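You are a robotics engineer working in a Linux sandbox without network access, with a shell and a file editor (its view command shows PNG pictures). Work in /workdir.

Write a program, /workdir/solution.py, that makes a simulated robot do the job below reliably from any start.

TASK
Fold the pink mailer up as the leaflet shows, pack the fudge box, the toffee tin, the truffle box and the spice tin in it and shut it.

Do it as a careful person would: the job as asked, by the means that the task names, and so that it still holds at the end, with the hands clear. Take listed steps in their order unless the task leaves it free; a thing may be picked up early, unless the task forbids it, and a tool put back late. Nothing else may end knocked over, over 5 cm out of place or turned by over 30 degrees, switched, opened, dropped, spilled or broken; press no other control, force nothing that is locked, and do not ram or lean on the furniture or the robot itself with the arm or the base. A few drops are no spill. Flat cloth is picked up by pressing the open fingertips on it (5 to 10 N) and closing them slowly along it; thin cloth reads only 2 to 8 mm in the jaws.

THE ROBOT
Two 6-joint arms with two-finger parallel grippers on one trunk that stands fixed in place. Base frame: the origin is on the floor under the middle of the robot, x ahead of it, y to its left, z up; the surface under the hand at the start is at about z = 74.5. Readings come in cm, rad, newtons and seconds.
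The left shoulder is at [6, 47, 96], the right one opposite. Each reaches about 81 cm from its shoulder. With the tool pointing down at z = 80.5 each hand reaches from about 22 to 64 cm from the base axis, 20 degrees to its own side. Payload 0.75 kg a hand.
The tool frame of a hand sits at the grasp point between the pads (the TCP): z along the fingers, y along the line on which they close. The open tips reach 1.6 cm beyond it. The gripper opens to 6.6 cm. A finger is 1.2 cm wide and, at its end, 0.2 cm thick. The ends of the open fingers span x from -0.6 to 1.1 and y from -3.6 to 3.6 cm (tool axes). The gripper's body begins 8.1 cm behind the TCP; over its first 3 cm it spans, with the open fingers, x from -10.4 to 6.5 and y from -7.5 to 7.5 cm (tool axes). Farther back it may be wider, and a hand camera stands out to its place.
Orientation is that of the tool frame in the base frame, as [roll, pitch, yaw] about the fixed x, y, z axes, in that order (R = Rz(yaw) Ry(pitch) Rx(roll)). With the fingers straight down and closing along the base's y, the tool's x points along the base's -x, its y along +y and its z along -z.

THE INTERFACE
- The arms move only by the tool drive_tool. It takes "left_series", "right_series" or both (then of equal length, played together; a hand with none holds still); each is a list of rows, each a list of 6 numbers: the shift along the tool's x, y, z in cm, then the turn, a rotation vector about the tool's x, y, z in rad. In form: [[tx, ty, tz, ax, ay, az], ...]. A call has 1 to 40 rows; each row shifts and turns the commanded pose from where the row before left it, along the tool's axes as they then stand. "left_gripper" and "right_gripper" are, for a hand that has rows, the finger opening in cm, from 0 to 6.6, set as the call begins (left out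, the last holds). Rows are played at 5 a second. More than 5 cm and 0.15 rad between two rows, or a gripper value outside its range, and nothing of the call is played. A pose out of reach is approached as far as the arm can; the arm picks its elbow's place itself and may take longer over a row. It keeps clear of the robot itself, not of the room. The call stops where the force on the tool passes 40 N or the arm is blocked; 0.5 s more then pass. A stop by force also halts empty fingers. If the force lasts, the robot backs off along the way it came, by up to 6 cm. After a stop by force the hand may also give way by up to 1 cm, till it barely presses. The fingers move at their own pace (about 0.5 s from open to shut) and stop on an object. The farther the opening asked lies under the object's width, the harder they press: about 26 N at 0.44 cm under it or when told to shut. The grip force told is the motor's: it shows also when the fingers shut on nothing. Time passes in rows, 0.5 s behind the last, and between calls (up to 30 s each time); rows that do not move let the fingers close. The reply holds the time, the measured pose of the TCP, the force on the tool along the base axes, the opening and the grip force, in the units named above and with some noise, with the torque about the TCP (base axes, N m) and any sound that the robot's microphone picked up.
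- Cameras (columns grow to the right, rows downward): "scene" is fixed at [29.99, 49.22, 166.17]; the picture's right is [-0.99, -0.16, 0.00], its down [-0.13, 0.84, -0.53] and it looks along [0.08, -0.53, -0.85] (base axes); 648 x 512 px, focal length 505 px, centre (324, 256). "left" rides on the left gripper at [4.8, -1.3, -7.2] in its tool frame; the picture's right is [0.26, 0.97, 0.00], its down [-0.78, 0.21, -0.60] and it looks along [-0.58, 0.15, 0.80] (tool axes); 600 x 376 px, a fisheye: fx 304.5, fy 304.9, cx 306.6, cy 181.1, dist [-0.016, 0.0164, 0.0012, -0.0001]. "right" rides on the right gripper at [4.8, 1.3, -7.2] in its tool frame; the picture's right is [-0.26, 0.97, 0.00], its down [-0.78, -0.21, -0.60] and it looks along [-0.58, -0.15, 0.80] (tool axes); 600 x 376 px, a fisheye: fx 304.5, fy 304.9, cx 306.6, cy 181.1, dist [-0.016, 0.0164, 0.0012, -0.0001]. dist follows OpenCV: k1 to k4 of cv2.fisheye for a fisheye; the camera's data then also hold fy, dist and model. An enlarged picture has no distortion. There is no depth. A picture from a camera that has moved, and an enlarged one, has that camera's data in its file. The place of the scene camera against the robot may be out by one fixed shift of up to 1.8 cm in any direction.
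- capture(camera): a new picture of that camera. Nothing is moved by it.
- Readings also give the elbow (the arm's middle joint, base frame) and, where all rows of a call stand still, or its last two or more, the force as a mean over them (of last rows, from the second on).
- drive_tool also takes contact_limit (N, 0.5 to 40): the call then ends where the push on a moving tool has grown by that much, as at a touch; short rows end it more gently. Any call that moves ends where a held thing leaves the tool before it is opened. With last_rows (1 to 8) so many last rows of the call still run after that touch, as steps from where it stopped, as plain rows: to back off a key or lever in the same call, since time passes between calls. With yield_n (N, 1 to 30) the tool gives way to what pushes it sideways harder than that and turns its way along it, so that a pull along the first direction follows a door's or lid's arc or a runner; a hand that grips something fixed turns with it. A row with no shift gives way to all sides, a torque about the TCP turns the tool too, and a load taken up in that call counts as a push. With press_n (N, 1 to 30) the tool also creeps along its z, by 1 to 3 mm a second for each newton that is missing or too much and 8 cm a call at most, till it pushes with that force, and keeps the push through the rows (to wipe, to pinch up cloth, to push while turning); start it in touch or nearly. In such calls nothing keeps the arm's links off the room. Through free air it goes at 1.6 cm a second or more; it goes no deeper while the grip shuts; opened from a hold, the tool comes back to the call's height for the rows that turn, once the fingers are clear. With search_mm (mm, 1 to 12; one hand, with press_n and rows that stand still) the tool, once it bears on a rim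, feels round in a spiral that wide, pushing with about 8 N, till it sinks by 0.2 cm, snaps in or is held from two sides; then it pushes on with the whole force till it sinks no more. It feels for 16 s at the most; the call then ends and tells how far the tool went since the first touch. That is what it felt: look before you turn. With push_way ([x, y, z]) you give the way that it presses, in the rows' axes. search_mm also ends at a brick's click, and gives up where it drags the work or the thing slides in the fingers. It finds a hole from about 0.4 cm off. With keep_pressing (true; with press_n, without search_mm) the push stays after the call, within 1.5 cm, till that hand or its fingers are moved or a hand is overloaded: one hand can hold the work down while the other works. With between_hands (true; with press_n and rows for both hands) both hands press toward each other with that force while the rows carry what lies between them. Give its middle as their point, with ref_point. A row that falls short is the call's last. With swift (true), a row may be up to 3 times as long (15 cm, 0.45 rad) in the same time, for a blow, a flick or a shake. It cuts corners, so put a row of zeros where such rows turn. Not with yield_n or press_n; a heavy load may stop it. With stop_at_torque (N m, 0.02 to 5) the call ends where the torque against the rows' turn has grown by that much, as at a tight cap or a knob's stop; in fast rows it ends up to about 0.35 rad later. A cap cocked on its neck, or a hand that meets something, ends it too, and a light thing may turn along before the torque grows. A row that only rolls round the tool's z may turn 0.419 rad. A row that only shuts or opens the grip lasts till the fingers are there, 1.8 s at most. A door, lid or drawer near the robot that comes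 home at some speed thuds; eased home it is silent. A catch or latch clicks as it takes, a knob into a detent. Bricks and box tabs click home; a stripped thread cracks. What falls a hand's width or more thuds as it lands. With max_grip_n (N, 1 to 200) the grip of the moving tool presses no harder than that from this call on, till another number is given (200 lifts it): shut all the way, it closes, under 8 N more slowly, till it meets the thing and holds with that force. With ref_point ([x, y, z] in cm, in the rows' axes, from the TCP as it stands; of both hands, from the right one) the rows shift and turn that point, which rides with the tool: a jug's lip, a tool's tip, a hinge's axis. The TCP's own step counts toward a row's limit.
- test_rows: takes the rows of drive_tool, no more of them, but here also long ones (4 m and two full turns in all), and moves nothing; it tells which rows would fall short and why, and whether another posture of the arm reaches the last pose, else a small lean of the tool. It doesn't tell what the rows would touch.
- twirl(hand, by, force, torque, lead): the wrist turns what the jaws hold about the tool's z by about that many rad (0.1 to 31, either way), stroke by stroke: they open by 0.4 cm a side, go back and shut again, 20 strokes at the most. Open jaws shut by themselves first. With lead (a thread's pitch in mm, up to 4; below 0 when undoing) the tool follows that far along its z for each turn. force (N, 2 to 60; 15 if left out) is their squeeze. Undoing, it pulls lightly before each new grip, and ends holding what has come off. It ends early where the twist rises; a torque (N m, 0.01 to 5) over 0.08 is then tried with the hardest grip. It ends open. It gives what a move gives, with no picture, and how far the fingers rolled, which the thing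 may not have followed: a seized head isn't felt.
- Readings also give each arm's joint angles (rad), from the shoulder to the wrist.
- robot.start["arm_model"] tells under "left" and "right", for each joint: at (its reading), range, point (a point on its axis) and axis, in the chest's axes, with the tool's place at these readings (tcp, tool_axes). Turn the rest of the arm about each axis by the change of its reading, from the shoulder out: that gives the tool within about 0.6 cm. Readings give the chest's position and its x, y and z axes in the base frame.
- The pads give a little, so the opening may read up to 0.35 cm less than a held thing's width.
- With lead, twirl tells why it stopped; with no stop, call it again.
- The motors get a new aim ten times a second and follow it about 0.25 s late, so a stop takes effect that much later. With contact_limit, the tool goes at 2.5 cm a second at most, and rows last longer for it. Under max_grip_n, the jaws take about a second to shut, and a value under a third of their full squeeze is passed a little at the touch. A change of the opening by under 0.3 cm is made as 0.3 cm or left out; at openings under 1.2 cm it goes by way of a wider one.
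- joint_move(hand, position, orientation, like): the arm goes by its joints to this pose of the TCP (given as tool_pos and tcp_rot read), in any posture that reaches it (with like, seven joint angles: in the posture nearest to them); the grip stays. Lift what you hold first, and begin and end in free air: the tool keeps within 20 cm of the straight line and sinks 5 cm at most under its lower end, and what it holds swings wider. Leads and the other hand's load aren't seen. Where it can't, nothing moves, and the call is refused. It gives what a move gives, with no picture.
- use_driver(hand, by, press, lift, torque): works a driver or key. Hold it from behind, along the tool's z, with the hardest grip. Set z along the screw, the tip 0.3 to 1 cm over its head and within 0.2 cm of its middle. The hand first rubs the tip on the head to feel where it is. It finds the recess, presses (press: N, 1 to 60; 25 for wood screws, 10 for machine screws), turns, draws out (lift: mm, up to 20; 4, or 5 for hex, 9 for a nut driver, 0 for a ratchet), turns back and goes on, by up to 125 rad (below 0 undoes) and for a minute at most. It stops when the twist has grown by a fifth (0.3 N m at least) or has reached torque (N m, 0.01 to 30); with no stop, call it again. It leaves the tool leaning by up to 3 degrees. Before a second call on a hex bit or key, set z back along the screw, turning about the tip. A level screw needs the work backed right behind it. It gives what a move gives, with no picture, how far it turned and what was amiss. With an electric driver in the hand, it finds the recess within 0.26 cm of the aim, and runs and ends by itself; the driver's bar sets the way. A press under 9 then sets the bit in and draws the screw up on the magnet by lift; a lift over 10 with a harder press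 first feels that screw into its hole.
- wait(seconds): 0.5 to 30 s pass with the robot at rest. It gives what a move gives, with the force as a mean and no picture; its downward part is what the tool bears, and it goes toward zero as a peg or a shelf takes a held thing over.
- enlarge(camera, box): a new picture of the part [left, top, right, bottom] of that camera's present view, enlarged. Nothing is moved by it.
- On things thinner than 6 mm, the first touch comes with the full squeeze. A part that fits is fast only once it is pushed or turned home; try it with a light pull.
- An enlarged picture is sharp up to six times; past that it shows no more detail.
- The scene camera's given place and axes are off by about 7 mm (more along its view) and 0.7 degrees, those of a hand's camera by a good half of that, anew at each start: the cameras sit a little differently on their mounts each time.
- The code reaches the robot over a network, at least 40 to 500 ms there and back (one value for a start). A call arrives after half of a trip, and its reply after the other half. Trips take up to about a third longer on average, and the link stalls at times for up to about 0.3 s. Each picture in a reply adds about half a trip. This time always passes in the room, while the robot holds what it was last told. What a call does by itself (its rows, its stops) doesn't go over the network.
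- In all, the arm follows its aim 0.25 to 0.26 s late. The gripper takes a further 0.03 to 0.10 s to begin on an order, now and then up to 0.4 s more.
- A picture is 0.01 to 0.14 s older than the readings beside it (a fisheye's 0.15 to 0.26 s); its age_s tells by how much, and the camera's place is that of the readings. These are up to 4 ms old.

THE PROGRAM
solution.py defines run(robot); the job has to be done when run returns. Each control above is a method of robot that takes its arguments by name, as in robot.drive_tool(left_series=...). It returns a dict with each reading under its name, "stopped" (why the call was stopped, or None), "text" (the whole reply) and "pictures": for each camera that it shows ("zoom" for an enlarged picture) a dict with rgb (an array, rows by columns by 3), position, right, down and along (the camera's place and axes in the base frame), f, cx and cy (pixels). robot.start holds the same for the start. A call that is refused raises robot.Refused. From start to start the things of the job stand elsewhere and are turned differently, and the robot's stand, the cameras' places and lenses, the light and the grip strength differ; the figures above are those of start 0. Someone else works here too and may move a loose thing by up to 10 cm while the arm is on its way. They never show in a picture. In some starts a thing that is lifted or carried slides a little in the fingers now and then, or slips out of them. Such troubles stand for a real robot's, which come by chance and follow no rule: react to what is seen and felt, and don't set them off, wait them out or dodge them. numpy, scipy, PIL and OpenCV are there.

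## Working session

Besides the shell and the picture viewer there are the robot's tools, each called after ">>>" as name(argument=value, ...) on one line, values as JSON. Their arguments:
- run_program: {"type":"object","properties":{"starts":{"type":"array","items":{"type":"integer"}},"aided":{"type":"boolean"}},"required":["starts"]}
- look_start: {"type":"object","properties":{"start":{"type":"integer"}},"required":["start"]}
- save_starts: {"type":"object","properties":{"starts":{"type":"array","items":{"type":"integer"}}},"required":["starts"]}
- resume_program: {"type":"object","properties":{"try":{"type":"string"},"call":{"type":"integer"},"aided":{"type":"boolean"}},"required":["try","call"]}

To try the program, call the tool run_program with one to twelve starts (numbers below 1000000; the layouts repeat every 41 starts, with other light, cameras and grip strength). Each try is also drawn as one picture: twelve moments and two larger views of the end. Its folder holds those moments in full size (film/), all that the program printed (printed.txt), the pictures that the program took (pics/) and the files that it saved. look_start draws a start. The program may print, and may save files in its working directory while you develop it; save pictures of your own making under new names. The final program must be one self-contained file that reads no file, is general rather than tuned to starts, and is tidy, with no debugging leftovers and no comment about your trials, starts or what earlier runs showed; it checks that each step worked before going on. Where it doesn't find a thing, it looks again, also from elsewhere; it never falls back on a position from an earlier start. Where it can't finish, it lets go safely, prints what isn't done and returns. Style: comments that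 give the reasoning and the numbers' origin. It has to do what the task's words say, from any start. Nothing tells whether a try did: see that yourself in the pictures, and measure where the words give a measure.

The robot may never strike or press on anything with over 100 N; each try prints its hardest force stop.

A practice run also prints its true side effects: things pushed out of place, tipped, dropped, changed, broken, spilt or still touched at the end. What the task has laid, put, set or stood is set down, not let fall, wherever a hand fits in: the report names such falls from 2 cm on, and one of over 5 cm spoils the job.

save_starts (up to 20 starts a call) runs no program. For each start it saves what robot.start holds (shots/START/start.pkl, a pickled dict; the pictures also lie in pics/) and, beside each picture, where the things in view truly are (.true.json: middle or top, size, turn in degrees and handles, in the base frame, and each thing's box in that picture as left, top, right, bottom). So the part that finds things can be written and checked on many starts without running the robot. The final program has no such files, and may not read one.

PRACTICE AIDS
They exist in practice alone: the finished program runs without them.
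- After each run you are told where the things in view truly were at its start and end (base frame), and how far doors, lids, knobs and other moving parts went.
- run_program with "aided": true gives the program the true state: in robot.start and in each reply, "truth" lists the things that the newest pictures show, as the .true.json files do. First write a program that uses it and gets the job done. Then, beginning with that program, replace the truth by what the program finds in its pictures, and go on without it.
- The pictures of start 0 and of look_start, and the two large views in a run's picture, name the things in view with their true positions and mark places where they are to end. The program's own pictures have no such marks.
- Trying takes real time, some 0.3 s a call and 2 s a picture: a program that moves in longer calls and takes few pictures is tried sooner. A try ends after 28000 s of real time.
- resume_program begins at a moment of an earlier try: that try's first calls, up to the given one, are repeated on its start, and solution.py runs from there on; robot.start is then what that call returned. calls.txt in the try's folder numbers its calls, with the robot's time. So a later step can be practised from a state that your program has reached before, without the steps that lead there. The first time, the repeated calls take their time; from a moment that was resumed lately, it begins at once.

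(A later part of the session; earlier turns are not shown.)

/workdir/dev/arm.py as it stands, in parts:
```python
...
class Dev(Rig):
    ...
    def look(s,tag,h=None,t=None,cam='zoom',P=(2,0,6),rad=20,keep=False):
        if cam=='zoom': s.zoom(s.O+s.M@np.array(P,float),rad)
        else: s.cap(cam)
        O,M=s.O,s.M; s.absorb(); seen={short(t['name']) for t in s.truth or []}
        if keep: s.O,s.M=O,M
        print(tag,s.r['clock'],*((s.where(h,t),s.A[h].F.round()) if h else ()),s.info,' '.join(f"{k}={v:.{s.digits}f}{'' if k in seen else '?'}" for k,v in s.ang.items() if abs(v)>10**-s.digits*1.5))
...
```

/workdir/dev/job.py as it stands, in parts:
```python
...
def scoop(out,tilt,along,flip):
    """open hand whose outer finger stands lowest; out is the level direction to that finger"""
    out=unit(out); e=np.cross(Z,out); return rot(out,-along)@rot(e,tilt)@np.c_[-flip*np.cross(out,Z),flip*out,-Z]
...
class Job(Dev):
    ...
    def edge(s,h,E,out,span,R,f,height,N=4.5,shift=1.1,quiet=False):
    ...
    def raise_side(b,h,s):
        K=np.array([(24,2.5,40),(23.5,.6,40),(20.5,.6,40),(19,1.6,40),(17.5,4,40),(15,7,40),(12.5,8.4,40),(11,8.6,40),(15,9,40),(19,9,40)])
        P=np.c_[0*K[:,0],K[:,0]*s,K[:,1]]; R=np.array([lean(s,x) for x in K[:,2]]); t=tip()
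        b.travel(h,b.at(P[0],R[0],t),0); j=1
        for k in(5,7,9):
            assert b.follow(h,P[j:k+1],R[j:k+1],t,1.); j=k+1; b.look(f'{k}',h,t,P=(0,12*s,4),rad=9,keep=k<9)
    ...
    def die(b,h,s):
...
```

```bash
cd /workdir; cat dev/arm.py; cat dev/model.py
```

```text
from model import *
import re
from scipy.spatial import cKDTree
SIDES={'left':1,'right':-1}; OTHER={'left':'right','right':'left'}
def turn_vec(R): return Rot.from_matrix(R).as_rotvec()
def lean(s,tilt,az=90,roll=0): return rot(Z,s*(90-az))@rot(X,-s*tilt)@DOWN@rot(Z,s*roll)
def tip(side=0,g=0): return np.array([.25,side*(g/2+.06),1.6])
UPPER,BEND,FORE,HAND=30.585,.196,30.,19.98
LOW=np.array([-3.05,-1.82,.03,-3.05,.12,-3.05]); HIGH=np.array([3.05,1.22,3.11,3.05,2.2,3.05])
def spin(k,a):
    R=np.zeros(np.shape(a)+(3,3)); i,j=(k+1)%3,(k+2)%3
    R[...,k,k]=1; R[...,i,i]=R[...,j,j]=np.cos(a); R[...,j,i]=np.sin(a); R[...,i,j]=-np.sin(a); return R
def shoulder(s): return np.array([6.,47*s,96.])
def fk(s,q,joints=False):
    q=np.asarray(q); A=spin(2,q[...,0]); F=A@spin(1,q[...,1]+q[...,2])
    e=shoulder(s)+UPPER*(A@spin(1,q[...,1]+BEND))[...,2]; w=e+FORE*F[...,2]
    R=F@spin(2,q[...,3])@spin(1,q[...,4])@spin(2,q[...,5]); p=w+HAND*R[...,2]
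    return (p,R,e,w) if joints else (p,R)
def ik(s,p,R):
    d=p-HAND*R[...,2]-shoulder(s); r=np.hypot(d[...,0],d[...,1]); a=np.arctan2(d[...,1],d[...,0])
    c=(r**2+d[...,2]**2-UPPER**2-FORE**2)/(2*UPPER*FORE); e=np.arccos(np.clip(c,-1,1))
    b=np.arctan2(r,d[...,2])-np.arctan2(FORE*np.sin(e),UPPER+FORE*np.cos(e))
    W=np.swapaxes(spin(2,a)@spin(1,b+e),-1,-2)@R
    return np.stack([a,b-BEND,e+BEND,np.arctan2(W[...,1,2],W[...,0,2]),np.arccos(np.clip(W[...,2,2],-1,1)),np.arctan2(W[...,2,1],-W[...,2,0])],-1)
def margin(q):
    """least distance (rad) of a joint path to a limit, the straight wrist or the stretched elbow"""
    q=np.atleast_2d(q); m=min((q-LOW).min(),(HIGH-q).min(),q[:,2].min()-BEND-.15)
    return m if len(q)<2 or np.abs(np.diff(q,axis=0)).max()<2 else -1
def hand_balls(s,g):
    B=[]
    for sg in(1,-1):
        for d,xs,y,r in((1.2,(.2,),.35,.45),(2.4,(-.45,.6),.7,.55),(3.6,(-.9,.8),1.0,.7),(5,(-1.4,1.0),1.35,.9),(6.8,(-2,0,1.6),1.7,1.05),(8.3,(-1,1),1.7,1.1)):
            B+=[(x,sg*(g/2+y),1.6-d,r) for x in xs]
    B+=[(x,y,-8.7,1.6) for x in(-.8,.8) for y in np.linspace(-6.4,6.4,7)]
    B+=[(-9.3,y,-11.3,2.3) for y in(-.8,.8)]+[(-7.6,0,-12.7,2.5),(-4.5,0,-12.2,1.6),(5.3,-1.3*s,-8,1.5),(3.3,-s,-9,1.2),(0,0,-12,3.3),(0,0,-16,3.3),(0,0,-20,3.6)]
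    return np.array(B)
def arm_balls(s,q,g):
    p,R,e,w=fk(s,np.atleast_2d(q),True); B=hand_balls(s,g); f=np.linspace(.15,1,6)[:,None]
    return np.concatenate([p[:,None]+B[:,:3]@np.swapaxes(R,1,2),w[:,None]+f*(e-w)[:,None]],1),np.r_[B[:,3],np.full(6,4.)]
def panel_grid(step=.7):
    G={}
    for n in NAMES:
        poly=np.array(PANELS[n][3]); lo,hi=poly.min(0),poly.max(0)
        g=np.stack(np.meshgrid(*[np.linspace(a+.02,b-.02,int((b-a)/step)+2) for a,b in zip(lo,hi)]),-1).reshape(-1,2); g=np.r_[g[inside(poly,g)],poly]
        G[n]=np.c_[g,np.full(len(g),T/2)]
    return G
GRID=panel_grid()
def cloud(angs,skip=()):
    return np.vstack([GRID[n]@R.T+t for a in angs for n,(R,t) in frames(a).items() if n not in skip])
def between(a,b,step,turn):
    (p0,R0),(p,R)=a,b; w=turn_vec(R0.T@R); k=int(max(np.linalg.norm(p-p0)/step,np.linalg.norm(w)/turn)+1-1e-6) or 1
    return [(p0+(p-p0)*j/k,R0@Rot.from_rotvec(w*j/k).as_matrix()) for j in range(1,k+1)]
class Arm:
    def __init__(s,name,r):
        s.name=name; s.s=SIDES[name]
        s.lo=np.array([-3.5,-8,-13,-4.5,-2,-4])*1e-3; s.hi=np.array([3.5,30,4,4.5,8,4])*1e-3
        s.read(r); s.sync(); s.dp=np.zeros(3); s.dR=np.eye(3); s.g=s.open
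    def read(s,r):
        s.q=ik(s.s,np.array(r[s.name+'_tool_pos']),Rot.from_euler('xyz',r[s.name+'_tcp_rot']).as_matrix()); s.open=r[s.name+'_opening']
        s.F=np.array(r.get(s.name+'_mean force',r[s.name+'_wrist_force']))
    def sync(s): s.qc=s.q.copy(); s.qd=s.q.copy()
    def pose(s,q=None):
        p,R=fk(s.s,s.q if q is None else q); return p+s.dp,R@s.dR
    def ik(s,p,R): return ik(s.s,p-s.dp,R@s.dR.T)
    def line(s,poses,step=3.,start=None):
        last=s.pose(s.qd) if start is None else start; L=[]
        for pose,st in zip(poses,np.broadcast_to(step,len(poses))): L+=between(last,pose,st,.11); last=pose
        return s.ik(np.array([x[0] for x in L]),np.array([x[1] for x in L]))
STIFF=np.array([160,200,200,50,150,8.])
def loaded(s,Q,F,t):
    """aims at which the tool point t, held at the postures Q, pushes with the forces F"""
    at=lambda q:(lambda p,R:p+R@t)(*fk(s,q))
    J=(at(Q[:,None]+1e-5*np.eye(6))-at(Q)[:,None])*1e3
    return Q+(J*np.broadcast_to(F,(len(Q),3))[:,None]).sum(2)/STIFF
class Rig:
    def __init__(s,robot):
        s.robot=robot; s.r=robot.start; s.A={h:Arm(h,s.r) for h in SIDES}
        s.scene=robot.start['pictures'].get('scene') or s.cap('scene'); s.truth=robot.start.get("truth"); s.ang={n:0 for n in NAMES[1:]}; s.rng=np.random.default_rng(0)
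        s.tree=None
    cap=Bot.cap; zoom=Bot.zoom
    def play(s,paths,grip={},hold=1,learn=False,raw=False,again=3,**kw):
        """paths: hand -> joint angles, one row each"""
        n=max(len(q) for q in paths.values())+hold; plan={}; runs={}
        for h,Q in paths.items():
            a=s.A[h]
            if margin(np.r_[[a.qd],Q])<-.07 or (Q[:,2]<BEND+.01).any(): raise RuntimeError(f'{h} cannot reach {Q.min(0)} {Q.max(0)}')
            q=a.qd; o=a.qc-q; L=[]; run=np.zeros(6)
            for q2 in list(Q)+[Q[-1]]*(n-len(Q)):
                d=q2-q; o=np.clip(o+12*d,-a.hi,-a.lo); run=np.where(run*d>=0,run+d,d); q=q2; L.append((q,q if raw else q+o))
            plan[h]=L; runs[h]=run
        seq={h:[] for h in paths}; prev={h:fk(s.A[h].s,s.A[h].qc) for h in paths}
        for i in range(n):
            tgt={h:fk(s.A[h].s,plan[h][i][1]) for h in paths}
            k=max(len(between(prev[h],tgt[h],4.9,.148)) for h in paths)
            for h in paths:
                (p0,R0),(p,R)=prev[h],tgt[h]; w=turn_vec(R0.T@R)
                for j in range(1,k+1):
                    pj,Rj=p0+(p-p0)*j/k,R0@Rot.from_rotvec(w*j/k).as_matrix(); pp,Rp=prev[h]
                    seq[h].append(([float(x) for x in np.r_[Rp.T@(pj-pp),turn_vec(Rp.T@Rj)]],plan[h][i],i)); prev[h]=(pj,Rj)
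        N=len(seq[h])
        for a0 in range(0,N,40):
            args=dict(kw)
            for h in paths:
                args[h+'_series']=[x[0] for x in seq[h][a0:a0+40]]
                if h in grip: args[h+'_gripper']=s.A[h].g=grip[h]
            s.r=s.robot.drive_tool(**args)
            for a in s.A.values(): a.read(s.r)
            extra=[l for l in s.r['text'].split('\n') if not re.match(r'(stops so far|clock|left_|right_|chest|left joints|right joints)',l)]
            if extra: print('   NOTE',s.r['clock'],extra)
            for h in paths: a=s.A[h]; a.qd,a.qc=np.array(seq[h][min(N,a0+40)-1][1])
            if s.r['stopped']:
                for a in s.A.values(): a.sync()
                if 'left the tool' in s.r['stopped'] and again:
                    m=re.search(r'row (\d+)',s.r['stopped']); i=seq[h][min(N-1,a0+int(m.group(1))-1)][2]
                    return Rig.play(s,{h:Q[min(i,len(Q)-1):] for h,Q in paths.items()},grip,hold,learn,raw,again-1,**kw)
                return False
        if raw:
            for h in paths: s.A[h].qd=s.A[h].q.copy()
        if learn:
            for h in paths:
                a=s.A[h]; e=a.q-a.qc; run=runs[h]
                a.lo=np.where(run>.02,a.lo+.5*np.clip(e-a.lo,-.01,.01),a.lo); a.hi=np.where(run<-.02,a.hi+.5*np.clip(e-a.hi,-.01,.01),a.hi); a.hi=np.maximum(a.hi,a.lo); a.qd=a.q.copy()
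        return True
    def stroke(s,h,poses,step=1.,grip=None,**kw):
        return s.play({h:s.A[h].line(poses,step)},{} if grip is None else {h:grip},**kw)
    def gaps(s,h,Q,g,tree,other=True):
        """clearance (cm) at each posture: of the card, the furniture and the other arm"""
        a=s.A[h]; P,r=arm_balls(a.s,Q,g); P=P+a.dp
        d=np.minimum(tree.query(P,distance_upper_bound=12)[0],P[...,2]-74.5)
        d=np.minimum(d,np.hypot(np.maximum(P[...,0]-18.3,0),np.maximum(P[...,2]-81.4,0)))
        if other:
            o=s.A[OTHER[h]]; Po,ro=arm_balls(o.s,o.q,o.g)
            d=np.minimum(d,(np.linalg.norm(P[:,:,None]-Po[0]-o.dp,axis=3)-ro).min(2)-1)
        return (d-r).min(1)
    def joint_line(s,h,qs):
        Q=[]
        for q0,q1 in zip(qs,qs[1:]):
            f=np.linspace(0,1,41)[:,None]; L=q0+f*(q1-q0); p,R=fk(s.A[h].s,L)
            c=np.max([np.linalg.norm(np.diff(p,axis=0),axis=1)/4.2,np.linalg.norm(turn_vec(np.swapaxes(R[:-1],1,2)@R[1:]),axis=1)/.135,np.full(40,np.abs(q1-q0).max()/40/.2)],0)
            c=np.r_[0,np.cumsum(c)]; Q+=list(q0+np.interp(np.linspace(0,c[-1],int(c[-1])+2)[1:],c,f[:,0])[:,None]*(q1-q0))
        return np.array(Q)
    def route(s,h,goal,g,room=2.5):
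        a=s.A[h]; ends=np.array([a.q,goal]); e=s.gaps(h,ends,g,s.tree)-.3; pe,Re=fk(a.s,ends)
        def ok(Q):
            Q=np.r_[(Q+np.r_[[a.q],Q[:-1]])/2,Q]; p=fk(a.s,Q)[0]
            need=np.minimum(room,(e+.15*np.linalg.norm(p[:,None]-pe,axis=2)).min(1)); return (s.gaps(h,Q,g,s.tree)>=need).all()
        C=[s.joint_line(h,ends)]
        if ok(C[0]): return C[0]
        for i in range(300):
            out=[a.ik(p+a.dp-R[:,2]*s.rng.uniform(0,8)+Z*s.rng.uniform(0,8+i/15)+s.rng.normal(size=3)*i/60*[1,1,0],R@a.dR) for p,R in zip(pe,Re)]
            if min(margin(q) for q in out)>0: C.append(s.joint_line(h,[a.q]+[out[:1],out[1:],out][i%3]+[goal]))
        for Q in sorted(C[1:],key=len):
            if ok(Q): return Q
        raise RuntimeError(f'no way for {h}; ends {e}')
    def travel(s,h,pose,grip=None):
        a=s.A[h]; g=a.g if grip is None else grip; goal=a.ik(*pose)
        if margin(goal)<0: raise RuntimeError(f'{h} goal {goal}')
        return s.play({h:s.route(h,goal,max(g,a.g))},{h:g},learn=True)
SHORT={'left':'L','right':'R','outer wall':'OW','wall top':'WT','inner wall':'IW','front ear':'FE','back ear':'BE','lid wing':'WG','front wall':'FW','back wall':'BW','lid':'LID','tuck flap':'TF'}
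def short(n):
    n=n[12:]
    if n in SHORT: return SHORT[n]
    s,_,r=n.partition(' '); return SHORT.get(s,s)+SHORT.get(r,r)
class Dev(Rig):
    digits=0
    """development only: state from the truth"""
    def key(s): return f"/workdir/dev/states/{s.r['clock']}_{s.r['left_tool_pos'][0]}_{s.r['right_tool_pos'][1]}.pkl"
    def __init__(s,robot):
        s.robot=robot; s.r=robot.start
        if s.r['clock']>0:
            val=lambda f:np.array(os.path.basename(f)[:-4].split('_'),float); f=min(os.listdir('/workdir/dev/states'),key=lambda f:np.abs((val(f)-val(s.key()))*[.3,1,1]).sum())
            s.__dict__.update(pickle.load(open('/workdir/dev/states/'+f,'rb'))); s.robot=robot; s.zoom(s.O+2*Z,20); s.absorb()
        else: Rig.__init__(s,robot); s.absorb()
    def play(s,*a,**k):
        ok=Rig.play(s,*a,**k)
        if 'Mock' not in str(type(s.robot)): pickle.dump({k:v for k,v in s.__dict__.items() if k not in('robot','tree')},open(s.key(),'wb'))
        return ok
    def absorb(s):
        for t in s.truth or []:
            if t['name']=='pink mailer': s.O,s.M=mailer([t]); s.info=f"[{t['centre']} yaw {t['yaw']+90:.0f} tilt {t['tilt']}]"
            elif 'now' in t: s.ang[short(t['name'])]=t['now']
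        s.tree=cKDTree(s.O+cloud([s.ang])@s.M.T)
    def at(s,P,R,t): return (s.O+s.M@(np.array(P,float)-R@t),s.M@R)
    def where(s,h,t): p,R=s.A[h].pose(); return s.M.T@(p+R@t-s.O)
    def on(s,n,ang,P): R,t=frames(ang)[n]; return R@np.array(P,float)+t
    def look(s,tag,h=None,t=None,cam='zoom',P=(2,0,6),rad=20,keep=False):
        if cam=='zoom': s.zoom(s.O+s.M@np.array(P,float),rad)
        else: s.cap(cam)
        O,M=s.O,s.M; s.absorb(); seen={short(t['name']) for t in s.truth or []}
        if keep: s.O,s.M=O,M
        print(tag,s.r['clock'],*((s.where(h,t),s.A[h].F.round()) if h else ()),s.info,' '.join(f"{k}={v:.{s.digits}f}{'' if k in seen else '?'}" for k,v in s.ang.items() if abs(v)>10**-s.digits*1.5))
    def press(s,spots,F=16):
        """spots: hand -> (point on the card in the mailer's frame, tool axes)"""
        t=tip()
        for h,(P,R) in spots.items(): s.travel(h,s.at(np.array(P)+2.5*Z,R,t),grip=0)
        Q={h:s.A[h].line([s.at(P,R,t)],.8) for h,(P,R) in spots.items()}
        s.play({h:np.r_[q,loaded(s.A[h].s,q[-1:],-F*Z*.5,t),loaded(s.A[h].s,q[-1:],-F*Z,t)] for h,q in Q.items()})
        s.play({h:loaded(s.A[h].s,s.A[h].q[None],-F*Z,t) for h in Q},hold=0)
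    def rise(s,*hands,by=3):
        s.play({h:s.A[h].ik(s.A[h].pose()[0]+np.outer([0,by/2,by],Z),s.A[h].pose()[1]) for h in hands},hold=0)
from lib import *
from scipy.ndimage import map_coordinates
T=0.3
def mirror(poly): return [(u,-v) for u,v in poly[::-1]]
def both(half): return half+mirror(half)
EAR=[(6.0,9.0),(11.27,9.0),(11.09,11.77),(9.69,14.23),(6.4,14.23),(6.0,13.83)]
LEFT={ # name: parent, hinge point (u,v), outward direction (u,v), outline, hinge edges omitted by rule
 'OW':('base',(0,9.3),(0,1),[(-5.65,9.3),(5.65,9.3),(5.82,9.9),(5.82,15.1),(-5.82,15.1),(-5.82,9.9)]),
 'WT':('OW',(0,15.1),(0,1),[(-5.4,15.1),(5.4,15.1),(5.37,15.8),(-5.37,15.8)]),
 'IW':('WT',(0,15.8),(0,1),[(-5.37,15.8),(5.37,15.8),(5.08,21.35),(4.0,21.35),(2.0,21.35),(-2.0,21.35),(-4.0,21.35),(-5.08,21.35)]),
 'BE':('BW',(0,9.0),(0,1),EAR),
 'FE':('FW',(0,9.0),(0,1),[(-u,v) for u,v in EAR[::-1]]),
 'WG':('LID',(0,8.15),(0,1),[(11.75,8.15),(21.75,8.15),(20.08,13.05),(16.4,13.05),(15.0,12.25),(13.8,11.4),(12.9,10.57),(12.25,9.75),(11.85,8.93)]),
}
PANELS={'base':(None,None,None,both([(5.65,9.3),(-5.65,9.3)])),
 'FW':('base',(-5.65,0),(-1,0),both([(-5.65,9.0),(-11.48,9.0),(-11.48,1.05),(-10.74,.74),(-10.43,.01)])),
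 'BW':('base',(5.65,0),(1,0),both([(11.5,9.0),(5.65,9.0)])),
 'LID':('BW',(11.5,0),(1,0),both([(22.42,8.15),(11.5,8.15)])),
 'TF':('LID',(22.42,0),(1,0),both([(27.65,5.6),(27.48,6.4),(27.0,7.1),(26.3,7.57),(25.5,7.73),(22.42,7.73)]))}
for side,sg in(('L',1),('R',-1)):
    for n,(par,hp,d,poly) in LEFT.items():
        PANELS[side+n]=(side+par if par in LEFT else par,(hp[0],sg*hp[1]),(d[0],sg*d[1]),poly if sg>0 else mirror(poly))
SLOTS=[[(a*1.8,b*8.42),(a*4.16,b*8.42),(a*4.16,b*8.89),(a*1.8,b*8.89)] for a in(1,-1) for b in(1,-1)]
NAMES=list(PANELS)
def inside(poly,pts):
    poly=np.asarray(poly); a=poly[None]; b=np.roll(poly,-1,0)[None]; x=pts[:,:1]; y=pts[:,1:2]
    with np.errstate(divide='ignore',invalid='ignore'):
        hit=((a[...,1]>y)!=(b[...,1]>y))&(x<a[...,0]+(y-a[...,1])*(b[...,0]-a[...,0])/(b[...,1]-a[...,1]))
    return hit.sum(1)%2==1
def frames(ang):
    F={'base':(np.eye(3),np.zeros(3))}
    for n in NAMES[1:]:
        par,hp,d,_=PANELS[n]; Q=rot([d[1],-d[0],0],ang.get(n,0.)); h=np.array([hp[0],hp[1],T/2]); R,t=F[par]
        F[n]=(R@Q,t+R@(h-Q@h))
    return F
def edge_samples(step=.35):
    S=[]
    for k,n in enumerate(NAMES):
        polys=[(PANELS[n][3],1)]+([(s,-1) for s in SLOTS] if n=='base' else [])
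        for poly,sg in polys:
            p=np.array(poly,float); q=np.roll(p,-1,0); sg*=np.sign((p[:,0]*q[:,1]-p[:,1]*q[:,0]).sum())
            for a,b in zip(p,q):
                L=np.linalg.norm(b-a); t=(b-a)/L; o=sg*np.array([t[1],-t[0]])
                if L<.4: continue
                m=max(1,int(L/step))
                for s in (np.arange(m)+.5)/m:
                    x=a+(b-a)*s
                    if n[1:]=='IW' and abs(x[1])>21.3 and 1.9<abs(x[0])<4.1: continue
                    hinge=any(inside(PANELS[j][3],(x+.05*o)[None])[0] for j in NAMES if j!=n)
                    if not hinge: S.append([k,*x,*t,*o])
    return np.array(S)
EDGE=edge_samples()
def edges3d(ang,eye,F=None,sel=None):
    """outline of the face that each panel shows to the eye: points, tangents, outward directions"""
    F=F or frames(ang); E=EDGE if sel is None else EDGE[sel]; k=E[:,0].astype(int)
    R=np.array([F[n][0] for n in NAMES]); t=np.array([F[n][1] for n in NAMES])
    h=np.einsum('ki,ki->k',eye-t,R[:,:,2])
    loc=np.c_[E[:,1:3],np.where(h>T/2,T,0)[k]]
    P=np.einsum('nij,nj->ni',R[k],loc)+t[k]
    return P,np.einsum('nij,nj->ni',R[k][:,:,:2],E[:,3:5]),np.einsum('nij,nj->ni',R[k][:,:,:2],E[:,5:7])
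def hits(F,eye,P):
    """for each panel, the share of the way from the eye to each point at which the ray meets it (inf if not)"""
    out=np.full((len(NAMES),len(P)),np.inf)
    for k,n in enumerate(NAMES):
        R,t=F[n]; e=(eye-t)@R; q=(P-t)@R; w=T if e[2]>T/2 else 0
        with np.errstate(divide='ignore',invalid='ignore'): s=(w-e[2])/(q[:,2]-e[2])
        x=e[:2]+s[:,None]*(q[:,:2]-e[:2]); ok=(s>0)&inside(PANELS[n][3],np.nan_to_num(x))
        out[k,ok]=s[ok]
    return out
def moved(c,R,t):
    """the camera c as seen in a frame whose pose in the base frame is R, t"""
    c=dict(c); c['position']=R.T@(np.array(c['position'])-t)
    for a in('right','down','along'): c[a]=R.T@np.array(c[a])
    return c
def nudged(c,x,about):
    c=dict(c); Q=Rot.from_rotvec(x[3:6]).as_matrix(); c['position']=about+Q@(c['position']-about)+x[:3]
    for a in('right','down','along'): c[a]=Q@c[a]
    return c
def pinkness(rgb,sigma=.8):
    a=np.log(cv2.GaussianBlur(rgb.astype(np.float32),(0,0),sigma)+25); return a[...,0]+a[...,2]-2*a[...,1],a.mean(2)
def draw(c,ang,im=None,col=(0,255,0),sc=1):
    im=cv2.resize(c['rgb'][:,:,::-1],None,fx=sc,fy=sc) if im is None else im
    F=frames(ang); P,_,_=edges3d(ang,c['position'],F); H=hits(F,c['position'],P); H[EDGE[:,0].astype(int),np.arange(len(P))]=np.inf
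    for p in project(c,P[H.min(0)>.995]): cv2.circle(im,(int(p[0]*sc*4-2),int(p[1]*sc*4-2)),3,col,-1,shift=2)
    return im
def fit_flat(c,about,ranges=(40,30,20,12,8,5,3,3),ang={}):
    m,lum=pinkness(c['rgb']); Hh,Ww=m.shape; x=np.zeros(6); c0=c
    for r in ranges:
        c=nudged(c0,x,about); P,Tn,On=edges3d(ang,c['position']); p=project(c,P)
        t=project(c,P+.05*Tn)-p; n=np.c_[t[:,1],-t[:,0]]; n/=np.linalg.norm(n,axis=1)[:,None]; n*=np.sign(((project(c,P+.05*On)-p)*n).sum(1))[:,None]
        ok=(p[:,0]>3)&(p[:,0]<Ww-3)&(p[:,1]>3)&(p[:,1]<Hh-3)
        if r>8: ok&=(hits(frames(ang),c['position'],P+On*.6).min(0)==np.inf)
        s=np.arange(-r-2,r+2.1,.5); Q=p[ok,None]+s[None,:,None]*n[ok,None]-.5
        v=map_coordinates(m,[Q[...,1],Q[...,0]],order=1,mode='nearest'); l=map_coordinates(lum,[Q[...,1],Q[...,0]],order=1,mode='nearest')
        g=(v[:,:-4]-v[:,4:])*(np.minimum(l[:,:-4],np.roll(l,-6,1)[:,4:])>4.5)*(v[:,:-4]>.05); s=s[2:-2]
        k=(g*np.exp(-.5*(s/r)**2)).argmax(1); i=np.arange(len(k)); w=np.clip(g[i,k]/.1,0,1)*(g[i,k]>.03)
        kk=np.clip(k,1,len(s)-2); a,b_,d=g[i,kk-1],g[i,kk],g[i,kk+1]; off=s[kk]+.25*np.clip((a-d)/np.minimum(a-2*b_+d,-1e-6),-1,1)
        J=np.stack([((project(nudged(c0,x+1e-4*e,about),P[ok])-p[ok])*n[ok]).sum(1)/1e-4 for e in np.eye(6)],1)
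        pr=np.diag(1/np.array([.7,.7,.7,.07,.07,.07])**2); dx=np.zeros(6); sg=max(.5,r/5)
        for it in range(6):
            res=off-J@dx; ww=w/(1+(res/(sg*(3 if it<2 else 1)))**2)/sg**2/6
            dx=np.linalg.solve(J.T@(J*ww[:,None])+pr,J.T@(ww*off)-pr@x)
        x=x+dx
    return nudged(c0,x,about),x,int(((np.abs(res)<1)&(w>0)).sum()),np.median(np.abs(res[w>0]))
```

```bash
cd /workdir; cat runs/079_start5/solution.py; cat runs/078_start5/solution.py; cat runs/077_start5/solution.py; cat solution.py; cat dev/lib.py | head -50
```

```text
import sys; sys.path.insert(0,'/workdir/dev')
from job import *
def run(robot):
    b=Job(robot); b.held=None; b.grab_side('left',1,al=25)
    b.fold_ear('right','BE',spots=None); b.fold_ear('right','FE',spots=None)
    b.lift('right',[(0,-21.35,0)],(0,-1,0),9,None,{'ROW':20,'RWT':10,'RIW':10},5.); b.raise_side('right',-1)
import sys; sys.path.insert(0,'/workdir/dev')
from job import *
def run(robot):
    b=Job(robot); b.travel('right',(np.array([35,-35,97.]),DOWN)); b.slide('left',np.array([12,-1,0.])); b.let_go('left'); b.look('out',P=(0,0,3),rad=14)
    b.ang.update(BW=87,FW=87); b.turn('left',(35,0),0); b.ang.update(BW=87,FW=87)
    b.fold_ear('right','BE'); b.fold_ear('right','FE'); b.side_up('right'); b.raise_side('right',-1)
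import sys; sys.path.insert(0,'/workdir/dev')
from job import *
def run(robot):
    b=Job(robot); b.digits=1; h='right'; a=b.A[h]; t=tip()
    R=rot(X,-20)@rot(Y,-35)@DOWN@rot(Z,180)
    b.travel(h,b.at((-2.5,8.7,9),R,t),0); b.follow(h,[(-2.5,8.7,6.5)],R,t,.8); q=a.q.copy()
    for F in(6,12,18,24):
        b.play({h:loaded(a.s,a.q[None],-F*Z,t)},hold=2); b.look(f'{F}',h,t,P=(0,9,4),rad=7,keep=True)
    b.rise(h); b.look('off',P=(0,9,4),rad=7)
import sys; sys.path.insert(0,'/workdir/dev')
from job import *
def run(robot):
    b=Job(robot); h='right'; a=b.A[h]; out=np.array([0,-1.,0]); E=np.array([0,-21.35,0]); e=np.eye(6)
    for tl,al,y,N in [(13,10,10,4.5),(13,20,15,4.5),(13,10,10,7),(22,10,10,4.5),(22,20,15,4.5),(30,20,15,4.5),(30,10,10,4.5),(6,20,15,4.5),(13,-10,10,4.5),(13,-20,15,4.5),(22,-20,15,4.5),(22,-10,10,4.5),(30,-20,15,4.5),(22,0,0,4.5),(22,-20,25,7)]:
        f=-1; R=rot(Z,y*np.sign(al))@scoop(out,tl,al,f); corner=lambda g:tip(f,g)-.5*np.sign(np.round(R[2,0],2))*X; t=corner(6.6)
        b.travel(h,b.at(E+out*.9+Z*3,R,t),6.6); b.follow(h,[E+out*.7+.7*Z],R,t,1); band=(a.qc-a.q)[1]
        at=lambda q:(lambda p,Q:b.M.T@(p+Q@t))(*a.pose(q)); J=np.array([at(a.q+1e-4*x)-at(a.q) for x in e])*1e4
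        b.play({h:a.qc+np.outer(np.linspace(.25,1,4),e[1])*(b.where(h,t)[2]+.9)/-J[1,2]},raw=True); w0=b.where(h,t)
        p,Q=a.pose(); q=a.ik(p-b.M@out*1.1,Q); b.play({h:np.array([(q+a.q)/2,q])+e[1]*(band+.010)},{h:1.6},raw=True,hold=3,max_grip_n=N)
        lag=a.qc-a.q; lag[1]=band+.007; b.play({h:(a.q+lag)[None]},raw=True,hold=0); g1=a.open; w1=b.where(h,corner(g1)); lag=a.qc-a.q; lag[1]=-.025
        p,Q=a.pose(); arc=[a.ik(p+Z*z,Q) for z in np.linspace(0,1.05,4)]
        b.play({h:np.array([a.q+lag+e[1]*.015]+[q+lag for q in arc])},raw=True,hold=0)
        b.truth=robot.enlarge(camera=h,box=[100,50,500,300]).get('truth'); b.absorb()
        print((tl,al,y,N),w0,w1,g1,'up',b.where(h,corner(a.open)),a.open,[b.ang['R'+k] for k in('OW','WT','IW')],flush=True)
        p,Q=a.pose(); b.play({h:a.line([(p+b.M@(out*1.5+Z*1.5),Q)],1)},{h:6.6},max_grip_n=200,hold=0)
import numpy as np, json, os, time, cv2, pickle
from scipy.spatial.transform import Rotation as Rot
np.set_printoptions(precision=2,suppress=True,linewidth=160)
def unit(v):
    v=np.asarray(v,float); return v/np.linalg.norm(v)
def axes(z,x=None,y=None):
    z=unit(z)
    if x is not None:
        x=unit(np.asarray(x,float)-z*np.dot(x,z)); y=np.cross(z,x)
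    else:
        y=unit(np.asarray(y,float)-z*np.dot(y,z)); x=np.cross(y,z)
    return np.c_[x,y,z]
def rot(axis,deg): return Rot.from_rotvec(unit(axis)*np.radians(deg)).as_matrix()
def project(c,P):
    q=(np.atleast_2d(P)-np.array(c['position']))@np.array([c['right'],c['down'],c['along']]).T
    if c.get('model')=='fisheye':
        r=np.hypot(q[:,0],q[:,1]); th=np.arctan2(r,q[:,2]); k=c['dist']
        s=th*(1+k[0]*th**2+k[1]*th**4+k[2]*th**6+k[3]*th**8)/np.maximum(r,1e-9)
        return np.c_[c['cx']+c['f']*q[:,0]*s,c['cy']+c['fy']*q[:,1]*s]
    return np.c_[c['cx']+c['f']*q[:,0]/q[:,2],c['cy']+c['f']*q[:,1]/q[:,2]]
class Bot:
    def __init__(s,robot):
        s.robot=robot; s.r=robot.start; s.cmd={h:s.pose(h) for h in('left','right')}
        s.scene=robot.start['pictures'].get('scene') or s.cap('scene')
    def pose(s,h): return np.array(s.r[h+'_tool_pos']),Rot.from_euler('xyz',s.r[h+'_tcp_rot']).as_matrix()
    def force(s,h): return np.array(s.r.get(h+'_mean force',s.r[h+'_wrist_force']))
    def cap(s,c):
        r=s.robot.capture(camera=c); s.truth=r.get('truth'); return r['pictures'][c]
    def zoom(s,P,rad):
        p=project(s.scene,P)[0]; w=rad*s.scene['f']/np.linalg.norm(np.array(P)-s.scene['position'])
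        b=[max(0,p[0]-w*1.26),max(0,p[1]-w),min(648,p[0]+w*1.26),min(512,p[1]+w)]
        r=s.robot.enlarge(camera='scene',box=[int(x) for x in b]); s.truth=r.get('truth'); return r['pictures']['zoom']
    def drive(s,paths,grip={},step=3.,turn=.12,hold=1,**kw):
        """paths: hand -> list of (p,R) way points, the same number for each hand"""
        poses={h:[] for h in paths}; n=len(next(iter(paths.values())))
        last=dict(s.cmd)
        for i in range(n):
            k=1
            for h in paths:
                p,R=paths[h][i]; p0,R0=last[h]
                k=max(k,int(np.ceil(max(np.linalg.norm(p-p0)/step,np.linalg.norm(Rot.from_matrix(R0.T@R).as_rotvec())/turn)-1e-6)))
            for h in paths:
                p,R=paths[h][i]; p=np.array(p,float); p0,R0=last[h]; w=Rot.from_matrix(R0.T@R).as_rotvec()
                poses[h]+=[(p0+(p-p0)*j/k,R0@Rot.from_rotvec(w*j/k).as_matrix()) for j in range(1,k+1)]
                last[h]=(p,R)
        for h in paths: poses[h]+=[poses[h][-1]]*hold
        N=len(poses[h])
        for a in range(0,N,40):
            args=dict(kw)
            for h in paths:
```

```bash
cd /workdir
cat > solution.py <<'E'
import sys; sys.path.insert(0,'/workdir/dev')
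from job import *
def run(robot):
    b=Job(robot); h='right'; a=b.A[h]; out=np.array([0,-1.,0]); E=np.array([0,-21.35,0]); f=-1
    R=rot(Z,10)@scoop(out,26,12,f)
    b.edge(h,E,out,9,R,f,5.); b.look('side',P=(0,-12,2),rad=7)
    b.raise_side(h,-1)
    b.die(h,-1)
E

```

```text
(no output)
```

>>> resume_program(try="079_start5", call=277, aided=true)

```text
start 5: the program crashed; ended at 498 s after 21 calls; force stops 1, the hardest at 40 N; side effects: gift right roll is still touched; gift right inner is still touched; gift left side is still touched; gift left inner is still touched; picture: runs/081_start5/film.png
truly, at the start (base frame, cm): pink mailer middle [33.4, -2.4, 74.6], turned -93.0 degrees; fudge box middle [41.5, 40.4, 76.3], turned 143.0 degrees; pink mailer inside top [33.8, -2.4, 74.8], turned -93.0 degrees; toffee tin middle [35.6, 33.6, 76.3], turned 132.0 degrees; truffle box middle [34.4, -45.9, 76.3], turned 6.0 degrees; spice tin middle [34.0, -36.9, 76.3], turned -5.0 degrees; pink mailer left outer wall middle [34.2, 9.8, 74.6], turned to -0.0 degrees (shut 90.0, open 0.0); pink mailer left wall top middle [34.4, 13.1, 74.6], turned to 0.0 degrees (shut 90.0, open 0.0); pink mailer left inner wall middle [34.6, 16.2, 74.6], turned to 0.0 degrees (shut 90.0, open 0.0); pink mailer left front ear middle [25.7, 9.6, 74.6], turned to -0.0 degrees (shut 90.0, open 0.0); pink mailer left back ear middle [42.5, 8.6, 74.6], turned to 0.0 degrees (shut 90.0, open 0.0); pink mailer right inner wall middle [32.3, -21.0, 74.6], turned to 0.0 degrees (shut 90.0, open 0.0); pink mailer right wall top middle [32.5, -17.8, 74.6], turned to 0.0 degrees (shut 90.0, open 0.0); pink mailer front wall middle [24.9, -1.9, 74.6], turned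 to 0.0 degrees (shut 90.0, open 0.0); pink mailer back wall middle [42.0, -2.9, 74.6], turned to -0.0 degrees (shut 90.0, open 0.0); pink mailer right outer wall middle [32.7, -14.6, 74.6], turned to -0.0 degrees (shut 90.0, open 0.0)
truly, at the end (base frame, cm): pink mailer middle [35.9, 0.0, 74.7], turned -94.0 degrees; fudge box middle [41.5, 40.4, 76.3], turned 143.0 degrees; pink mailer inside top [36.3, 0.0, 74.8], turned -94.0 degrees; toffee tin middle [35.6, 33.6, 76.3], turned 132.0 degrees; truffle box middle [34.4, -45.9, 76.3], turned 6.0 degrees; spice tin middle [34.4, -34.5, 76.3], turned -6.0 degrees; pink mailer right inner wall middle [34.9, -15.1, 80.2], turned to 5.7 degrees (shut 90.0, open 0.0); pink mailer left front ear middle [33.3, 9.2, 77.5], turned to 89.8 degrees (shut 90.0, open 0.0); pink mailer left wall top middle [36.4, 8.9, 80.4], turned to 93.9 degrees (shut 90.0, open 0.0); pink mailer left outer wall middle [36.5, 9.3, 77.6], turned to 90.3 degrees (shut 90.0, open 0.0); pink mailer left inner wall middle [36.4, 8.6, 77.5], turned to 86.6 degrees (shut 90.0, open 0.0); pink mailer right wall top middle [34.9, -14.8, 77.0], turned to 58.9 degrees (shut 90.0, open 0.0); pink mailer right outer wall middle [35.1, -12.1, 75.7], turned to 20.6 degrees (shut 90.0, open 0.0); pink mailer left back ear middle [39.7, 8.8, 77.5], turned to 89.8 degrees (shut 90.0, open 0.0); pink mailer right front ear middle [32.1, -9.1, 77.5], turned to 82.4 degrees (shut 90.0, open 0.0); pink mailer right back ear middle [38.5, -9.3, 77.5], turned to 88.0 degrees (shut 90.0, open 0.0)
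truly, parts that move: pink mailer left outer wall turns from 90 (shut) to 0 (open) degrees: -0 at the start, -0 to 90.4 on the way, 90.3 at the end; pink mailer left wall top turns from 90 (shut) to 0 (open) degrees: 0 at the start, 0 to 94 on the way, 93.9 at the end; pink mailer left inner wall turns from 90 (shut) to 0 (open) degrees: 0 at the start, 0 to 86.6 on the way, 86.6 at the end; pink mailer left front ear turns from 90 (shut) to 0 (open) degrees: -0 at the start, -0 to 89.8 on the way, 89.8 at the end; pink mailer left back ear turns from 90 (shut) to 0 (open) degrees: 0 at the start, 0 to 90 on the way, 89.8 at the end; pink mailer right inner wall turns from 90 (shut) to 0 (open) degrees: 0 at the start, 0 to 16.1 on the way, 5.7 at the end; pink mailer right wall top turns from 90 (shut) to 0 (open) degrees: 0 at the start, -0.2 to 64.4 on the way, 58.9 at the end; pink mailer front wall turns from 90 (shut) to 0 (open) degrees: 0 at the start, 0 to 89.7 on the way, 89.3 at the end
in 5.45 [-18 -18  13   5   4  -3] [ -0.41 -21.48  -0.02] [-10. -18.  12.] FW=89.7 BW=88.0? LID=10.2? TF=-0.4? LOW=89.7 LWT=94.0 LIW=86.5 LBE=89.5 LFE=89.5? LWG=18.9 RWT=-0.2 RIW=0.2 RBE=88.1? RFE=82.4 RWG=-1.8?
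up 3.51 [ -5  21   9  12   2 -12] [ -0.56 -18.54   5.62] [-2. -2. -8.] FW=89.7 BW=88.0? LID=10.2? TF=-0.4? LOW=89.6 LWT=94.0 LIW=86.4 LBE=89.5 LFE=89.5? LWG=18.9? RWT=8.6 RIW=2.4 RBE=88.1? RFE=82.4 RWG=-1.5
off 6.61 [ 3 19 -4 17 -5 -9] [ -0.29 -21.28   6.53] [ 9.  7. -7.] FW=89.7 BW=88.0? LID=10.2? TF=-0.4? LOW=89.6 LWT=94.0 LIW=86.4 LBE=89.5 LFE=89.5? LWG=18.9 RWT=8.6 RIW=2.4 RBE=88.1? RFE=82.4? RWG=-1.5
side 481.3 [[34.6, -1.5, 74.7] yaw -7 tilt 0] FW=89.7 BW=88.0? LID=10.2? TF=-0.4? LOW=89.6 LWT=94.0 LIW=86.4 LBE=89.5 LFE=89.5? LWG=18.9 RWT=8.6 RIW=2.4 RBE=88.1? RFE=82.4? RWG=-1.5
5 488.0 [  0.07 -15.35   6.83] [-1. -4. -2.] [[35.1, -0.6, 74.6] yaw -7 tilt 0] FW=89.7 BW=88.0? LID=10.2? TF=-0.4? LOW=90.4 LWT=93.9 LIW=86.6 LBE=90.0 LFE=89.5? LWG=18.9 ROW=20.1 RWT=40.7 RIW=16.1 RBE=88.1? RFE=82.4? RWG=-1.5
7 490.2 [  0.25 -11.38   8.37] [-8. -9.  4.] [[35.1, -0.6, 74.6] yaw -7 tilt 0] FW=89.7? BW=88.0? LID=10.2? TF=-0.4? LOW=90.4 LWT=93.9 LIW=86.6 LBE=90.0 LFE=89.5? LWG=18.9? ROW=52.7 RWT=38.0 RIW=12.5 RBE=88.0 RFE=86.3 RWG=-1.5
9 493.2 [ -0.49 -19.78   9.01] [ 9.  6. -6.] [[35.1, -0.7, 74.6] yaw -7 tilt 0] FW=89.3 BW=88.1 LID=10.2? TF=-0.4? LOW=90.4 LWT=93.9 LIW=86.6 LBE=90.0 LFE=89.5? LWG=18.9 ROW=52.7? RWT=19.6 RIW=5.3 RBE=88.0? RFE=86.3? RWG=-1.5
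  thread [0.23 4.22 3.53 2.29]
[(0, 5), (0, 0), (0, 0), (0, 0), (0, 0), (0, 0), (0, 0), (0, 5), (0, 5)]
   NOTE 497.4 ['stopped in row 8 (right hand): the force on the tool passed its limit at 40 N (the readings are from after the stop); the commanded pose is now the measured one']
Traceback (most recent call last):
  File "solution.py", line 8, in run
    b.die(h,-1)
    ~~~~~^^^^^^
  File "/workdir/dev/job.py", line 256, in die
    assert b.play({h:np.array(Q)},{h:K[k,3]}); j=k+1; tell(k)
           ~~~~~~^^^^^^^^^^^^^^^^^^^^^^^^^^^^
AssertionError
```

```bash
cd /workdir; ls runs/081_start5/pics | tail; cat tools/mont.py; tail -25 runs/081_start5/calls.txt | cut -c1-150
```

```text
354_zoom.json
354_zoom.png
355_zoom.json
355_zoom.png
358_zoom.json
358_zoom.png
361_zoom.json
361_zoom.png
363_zoom.json
363_zoom.png
import sys, cv2, numpy as np, glob, os
# usage: mont.py run cols scale patterns...   (run: 'last' or number)
run=sys.argv[1]; cols=int(sys.argv[2]); sc=float(sys.argv[3])
ds=sorted(glob.glob('/workdir/runs/*'))
d=ds[-1] if run=='last' else [x for x in ds if os.path.basename(x).startswith(run)][-1]
fs=[]
for p in sys.argv[4:]: fs+=sorted(glob.glob(f'{d}/pics/{p}*.png')) or sorted(glob.glob(f'{d}/{p}*.png'))
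ims=[]
for f in fs:
    a=cv2.imread(f); a=cv2.resize(a,None,fx=sc,fy=sc,interpolation=cv2.INTER_AREA if sc<1 else cv2.INTER_CUBIC)
    cv2.putText(a,os.path.basename(f)[:-4],(3,14),0,.5,(0,255,0),1); ims.append(a)
rows=[]
for k in range(0,len(ims),cols):
    r=ims[k:k+cols]; h=max(a.shape[0] for a in r)
    rows.append(np.hstack([np.pad(a,((0,h-a.shape[0]),(0,0),(0,0))) for a in r]))
w=max(r.shape[1] for r in rows)
cv2.imwrite('/workdir/pics/a.png',np.vstack([np.pad(r,((0,0),(0,w-r.shape[1]),(0,0))) for r in rows]))
print(d,len(ims))
274 461.0 s enlarge
275 463.6 s drive_tool
276 463.8 s enlarge
277 467.0 s drive_tool
278 467.3 s enlarge
279 469.5 s drive_tool
280 471.0 s drive_tool
281 472.7 s drive_tool
282 474.4 s drive_tool
283 475.3 s drive_tool
284 475.5 s enlarge
285 479.8 s drive_tool
286 480.0 s enlarge
287 481.3 s drive_tool
288 481.5 s enlarge
289 481.9 s enlarge
290 484.1 s drive_tool
291 488.0 s drive_tool
292 488.2 s enlarge
293 490.2 s drive_tool
294 490.4 s enlarge
295 493.2 s drive_tool
296 493.4 s enlarge
297 495.3 s drive_tool
298 497.4 s drive_tool
```

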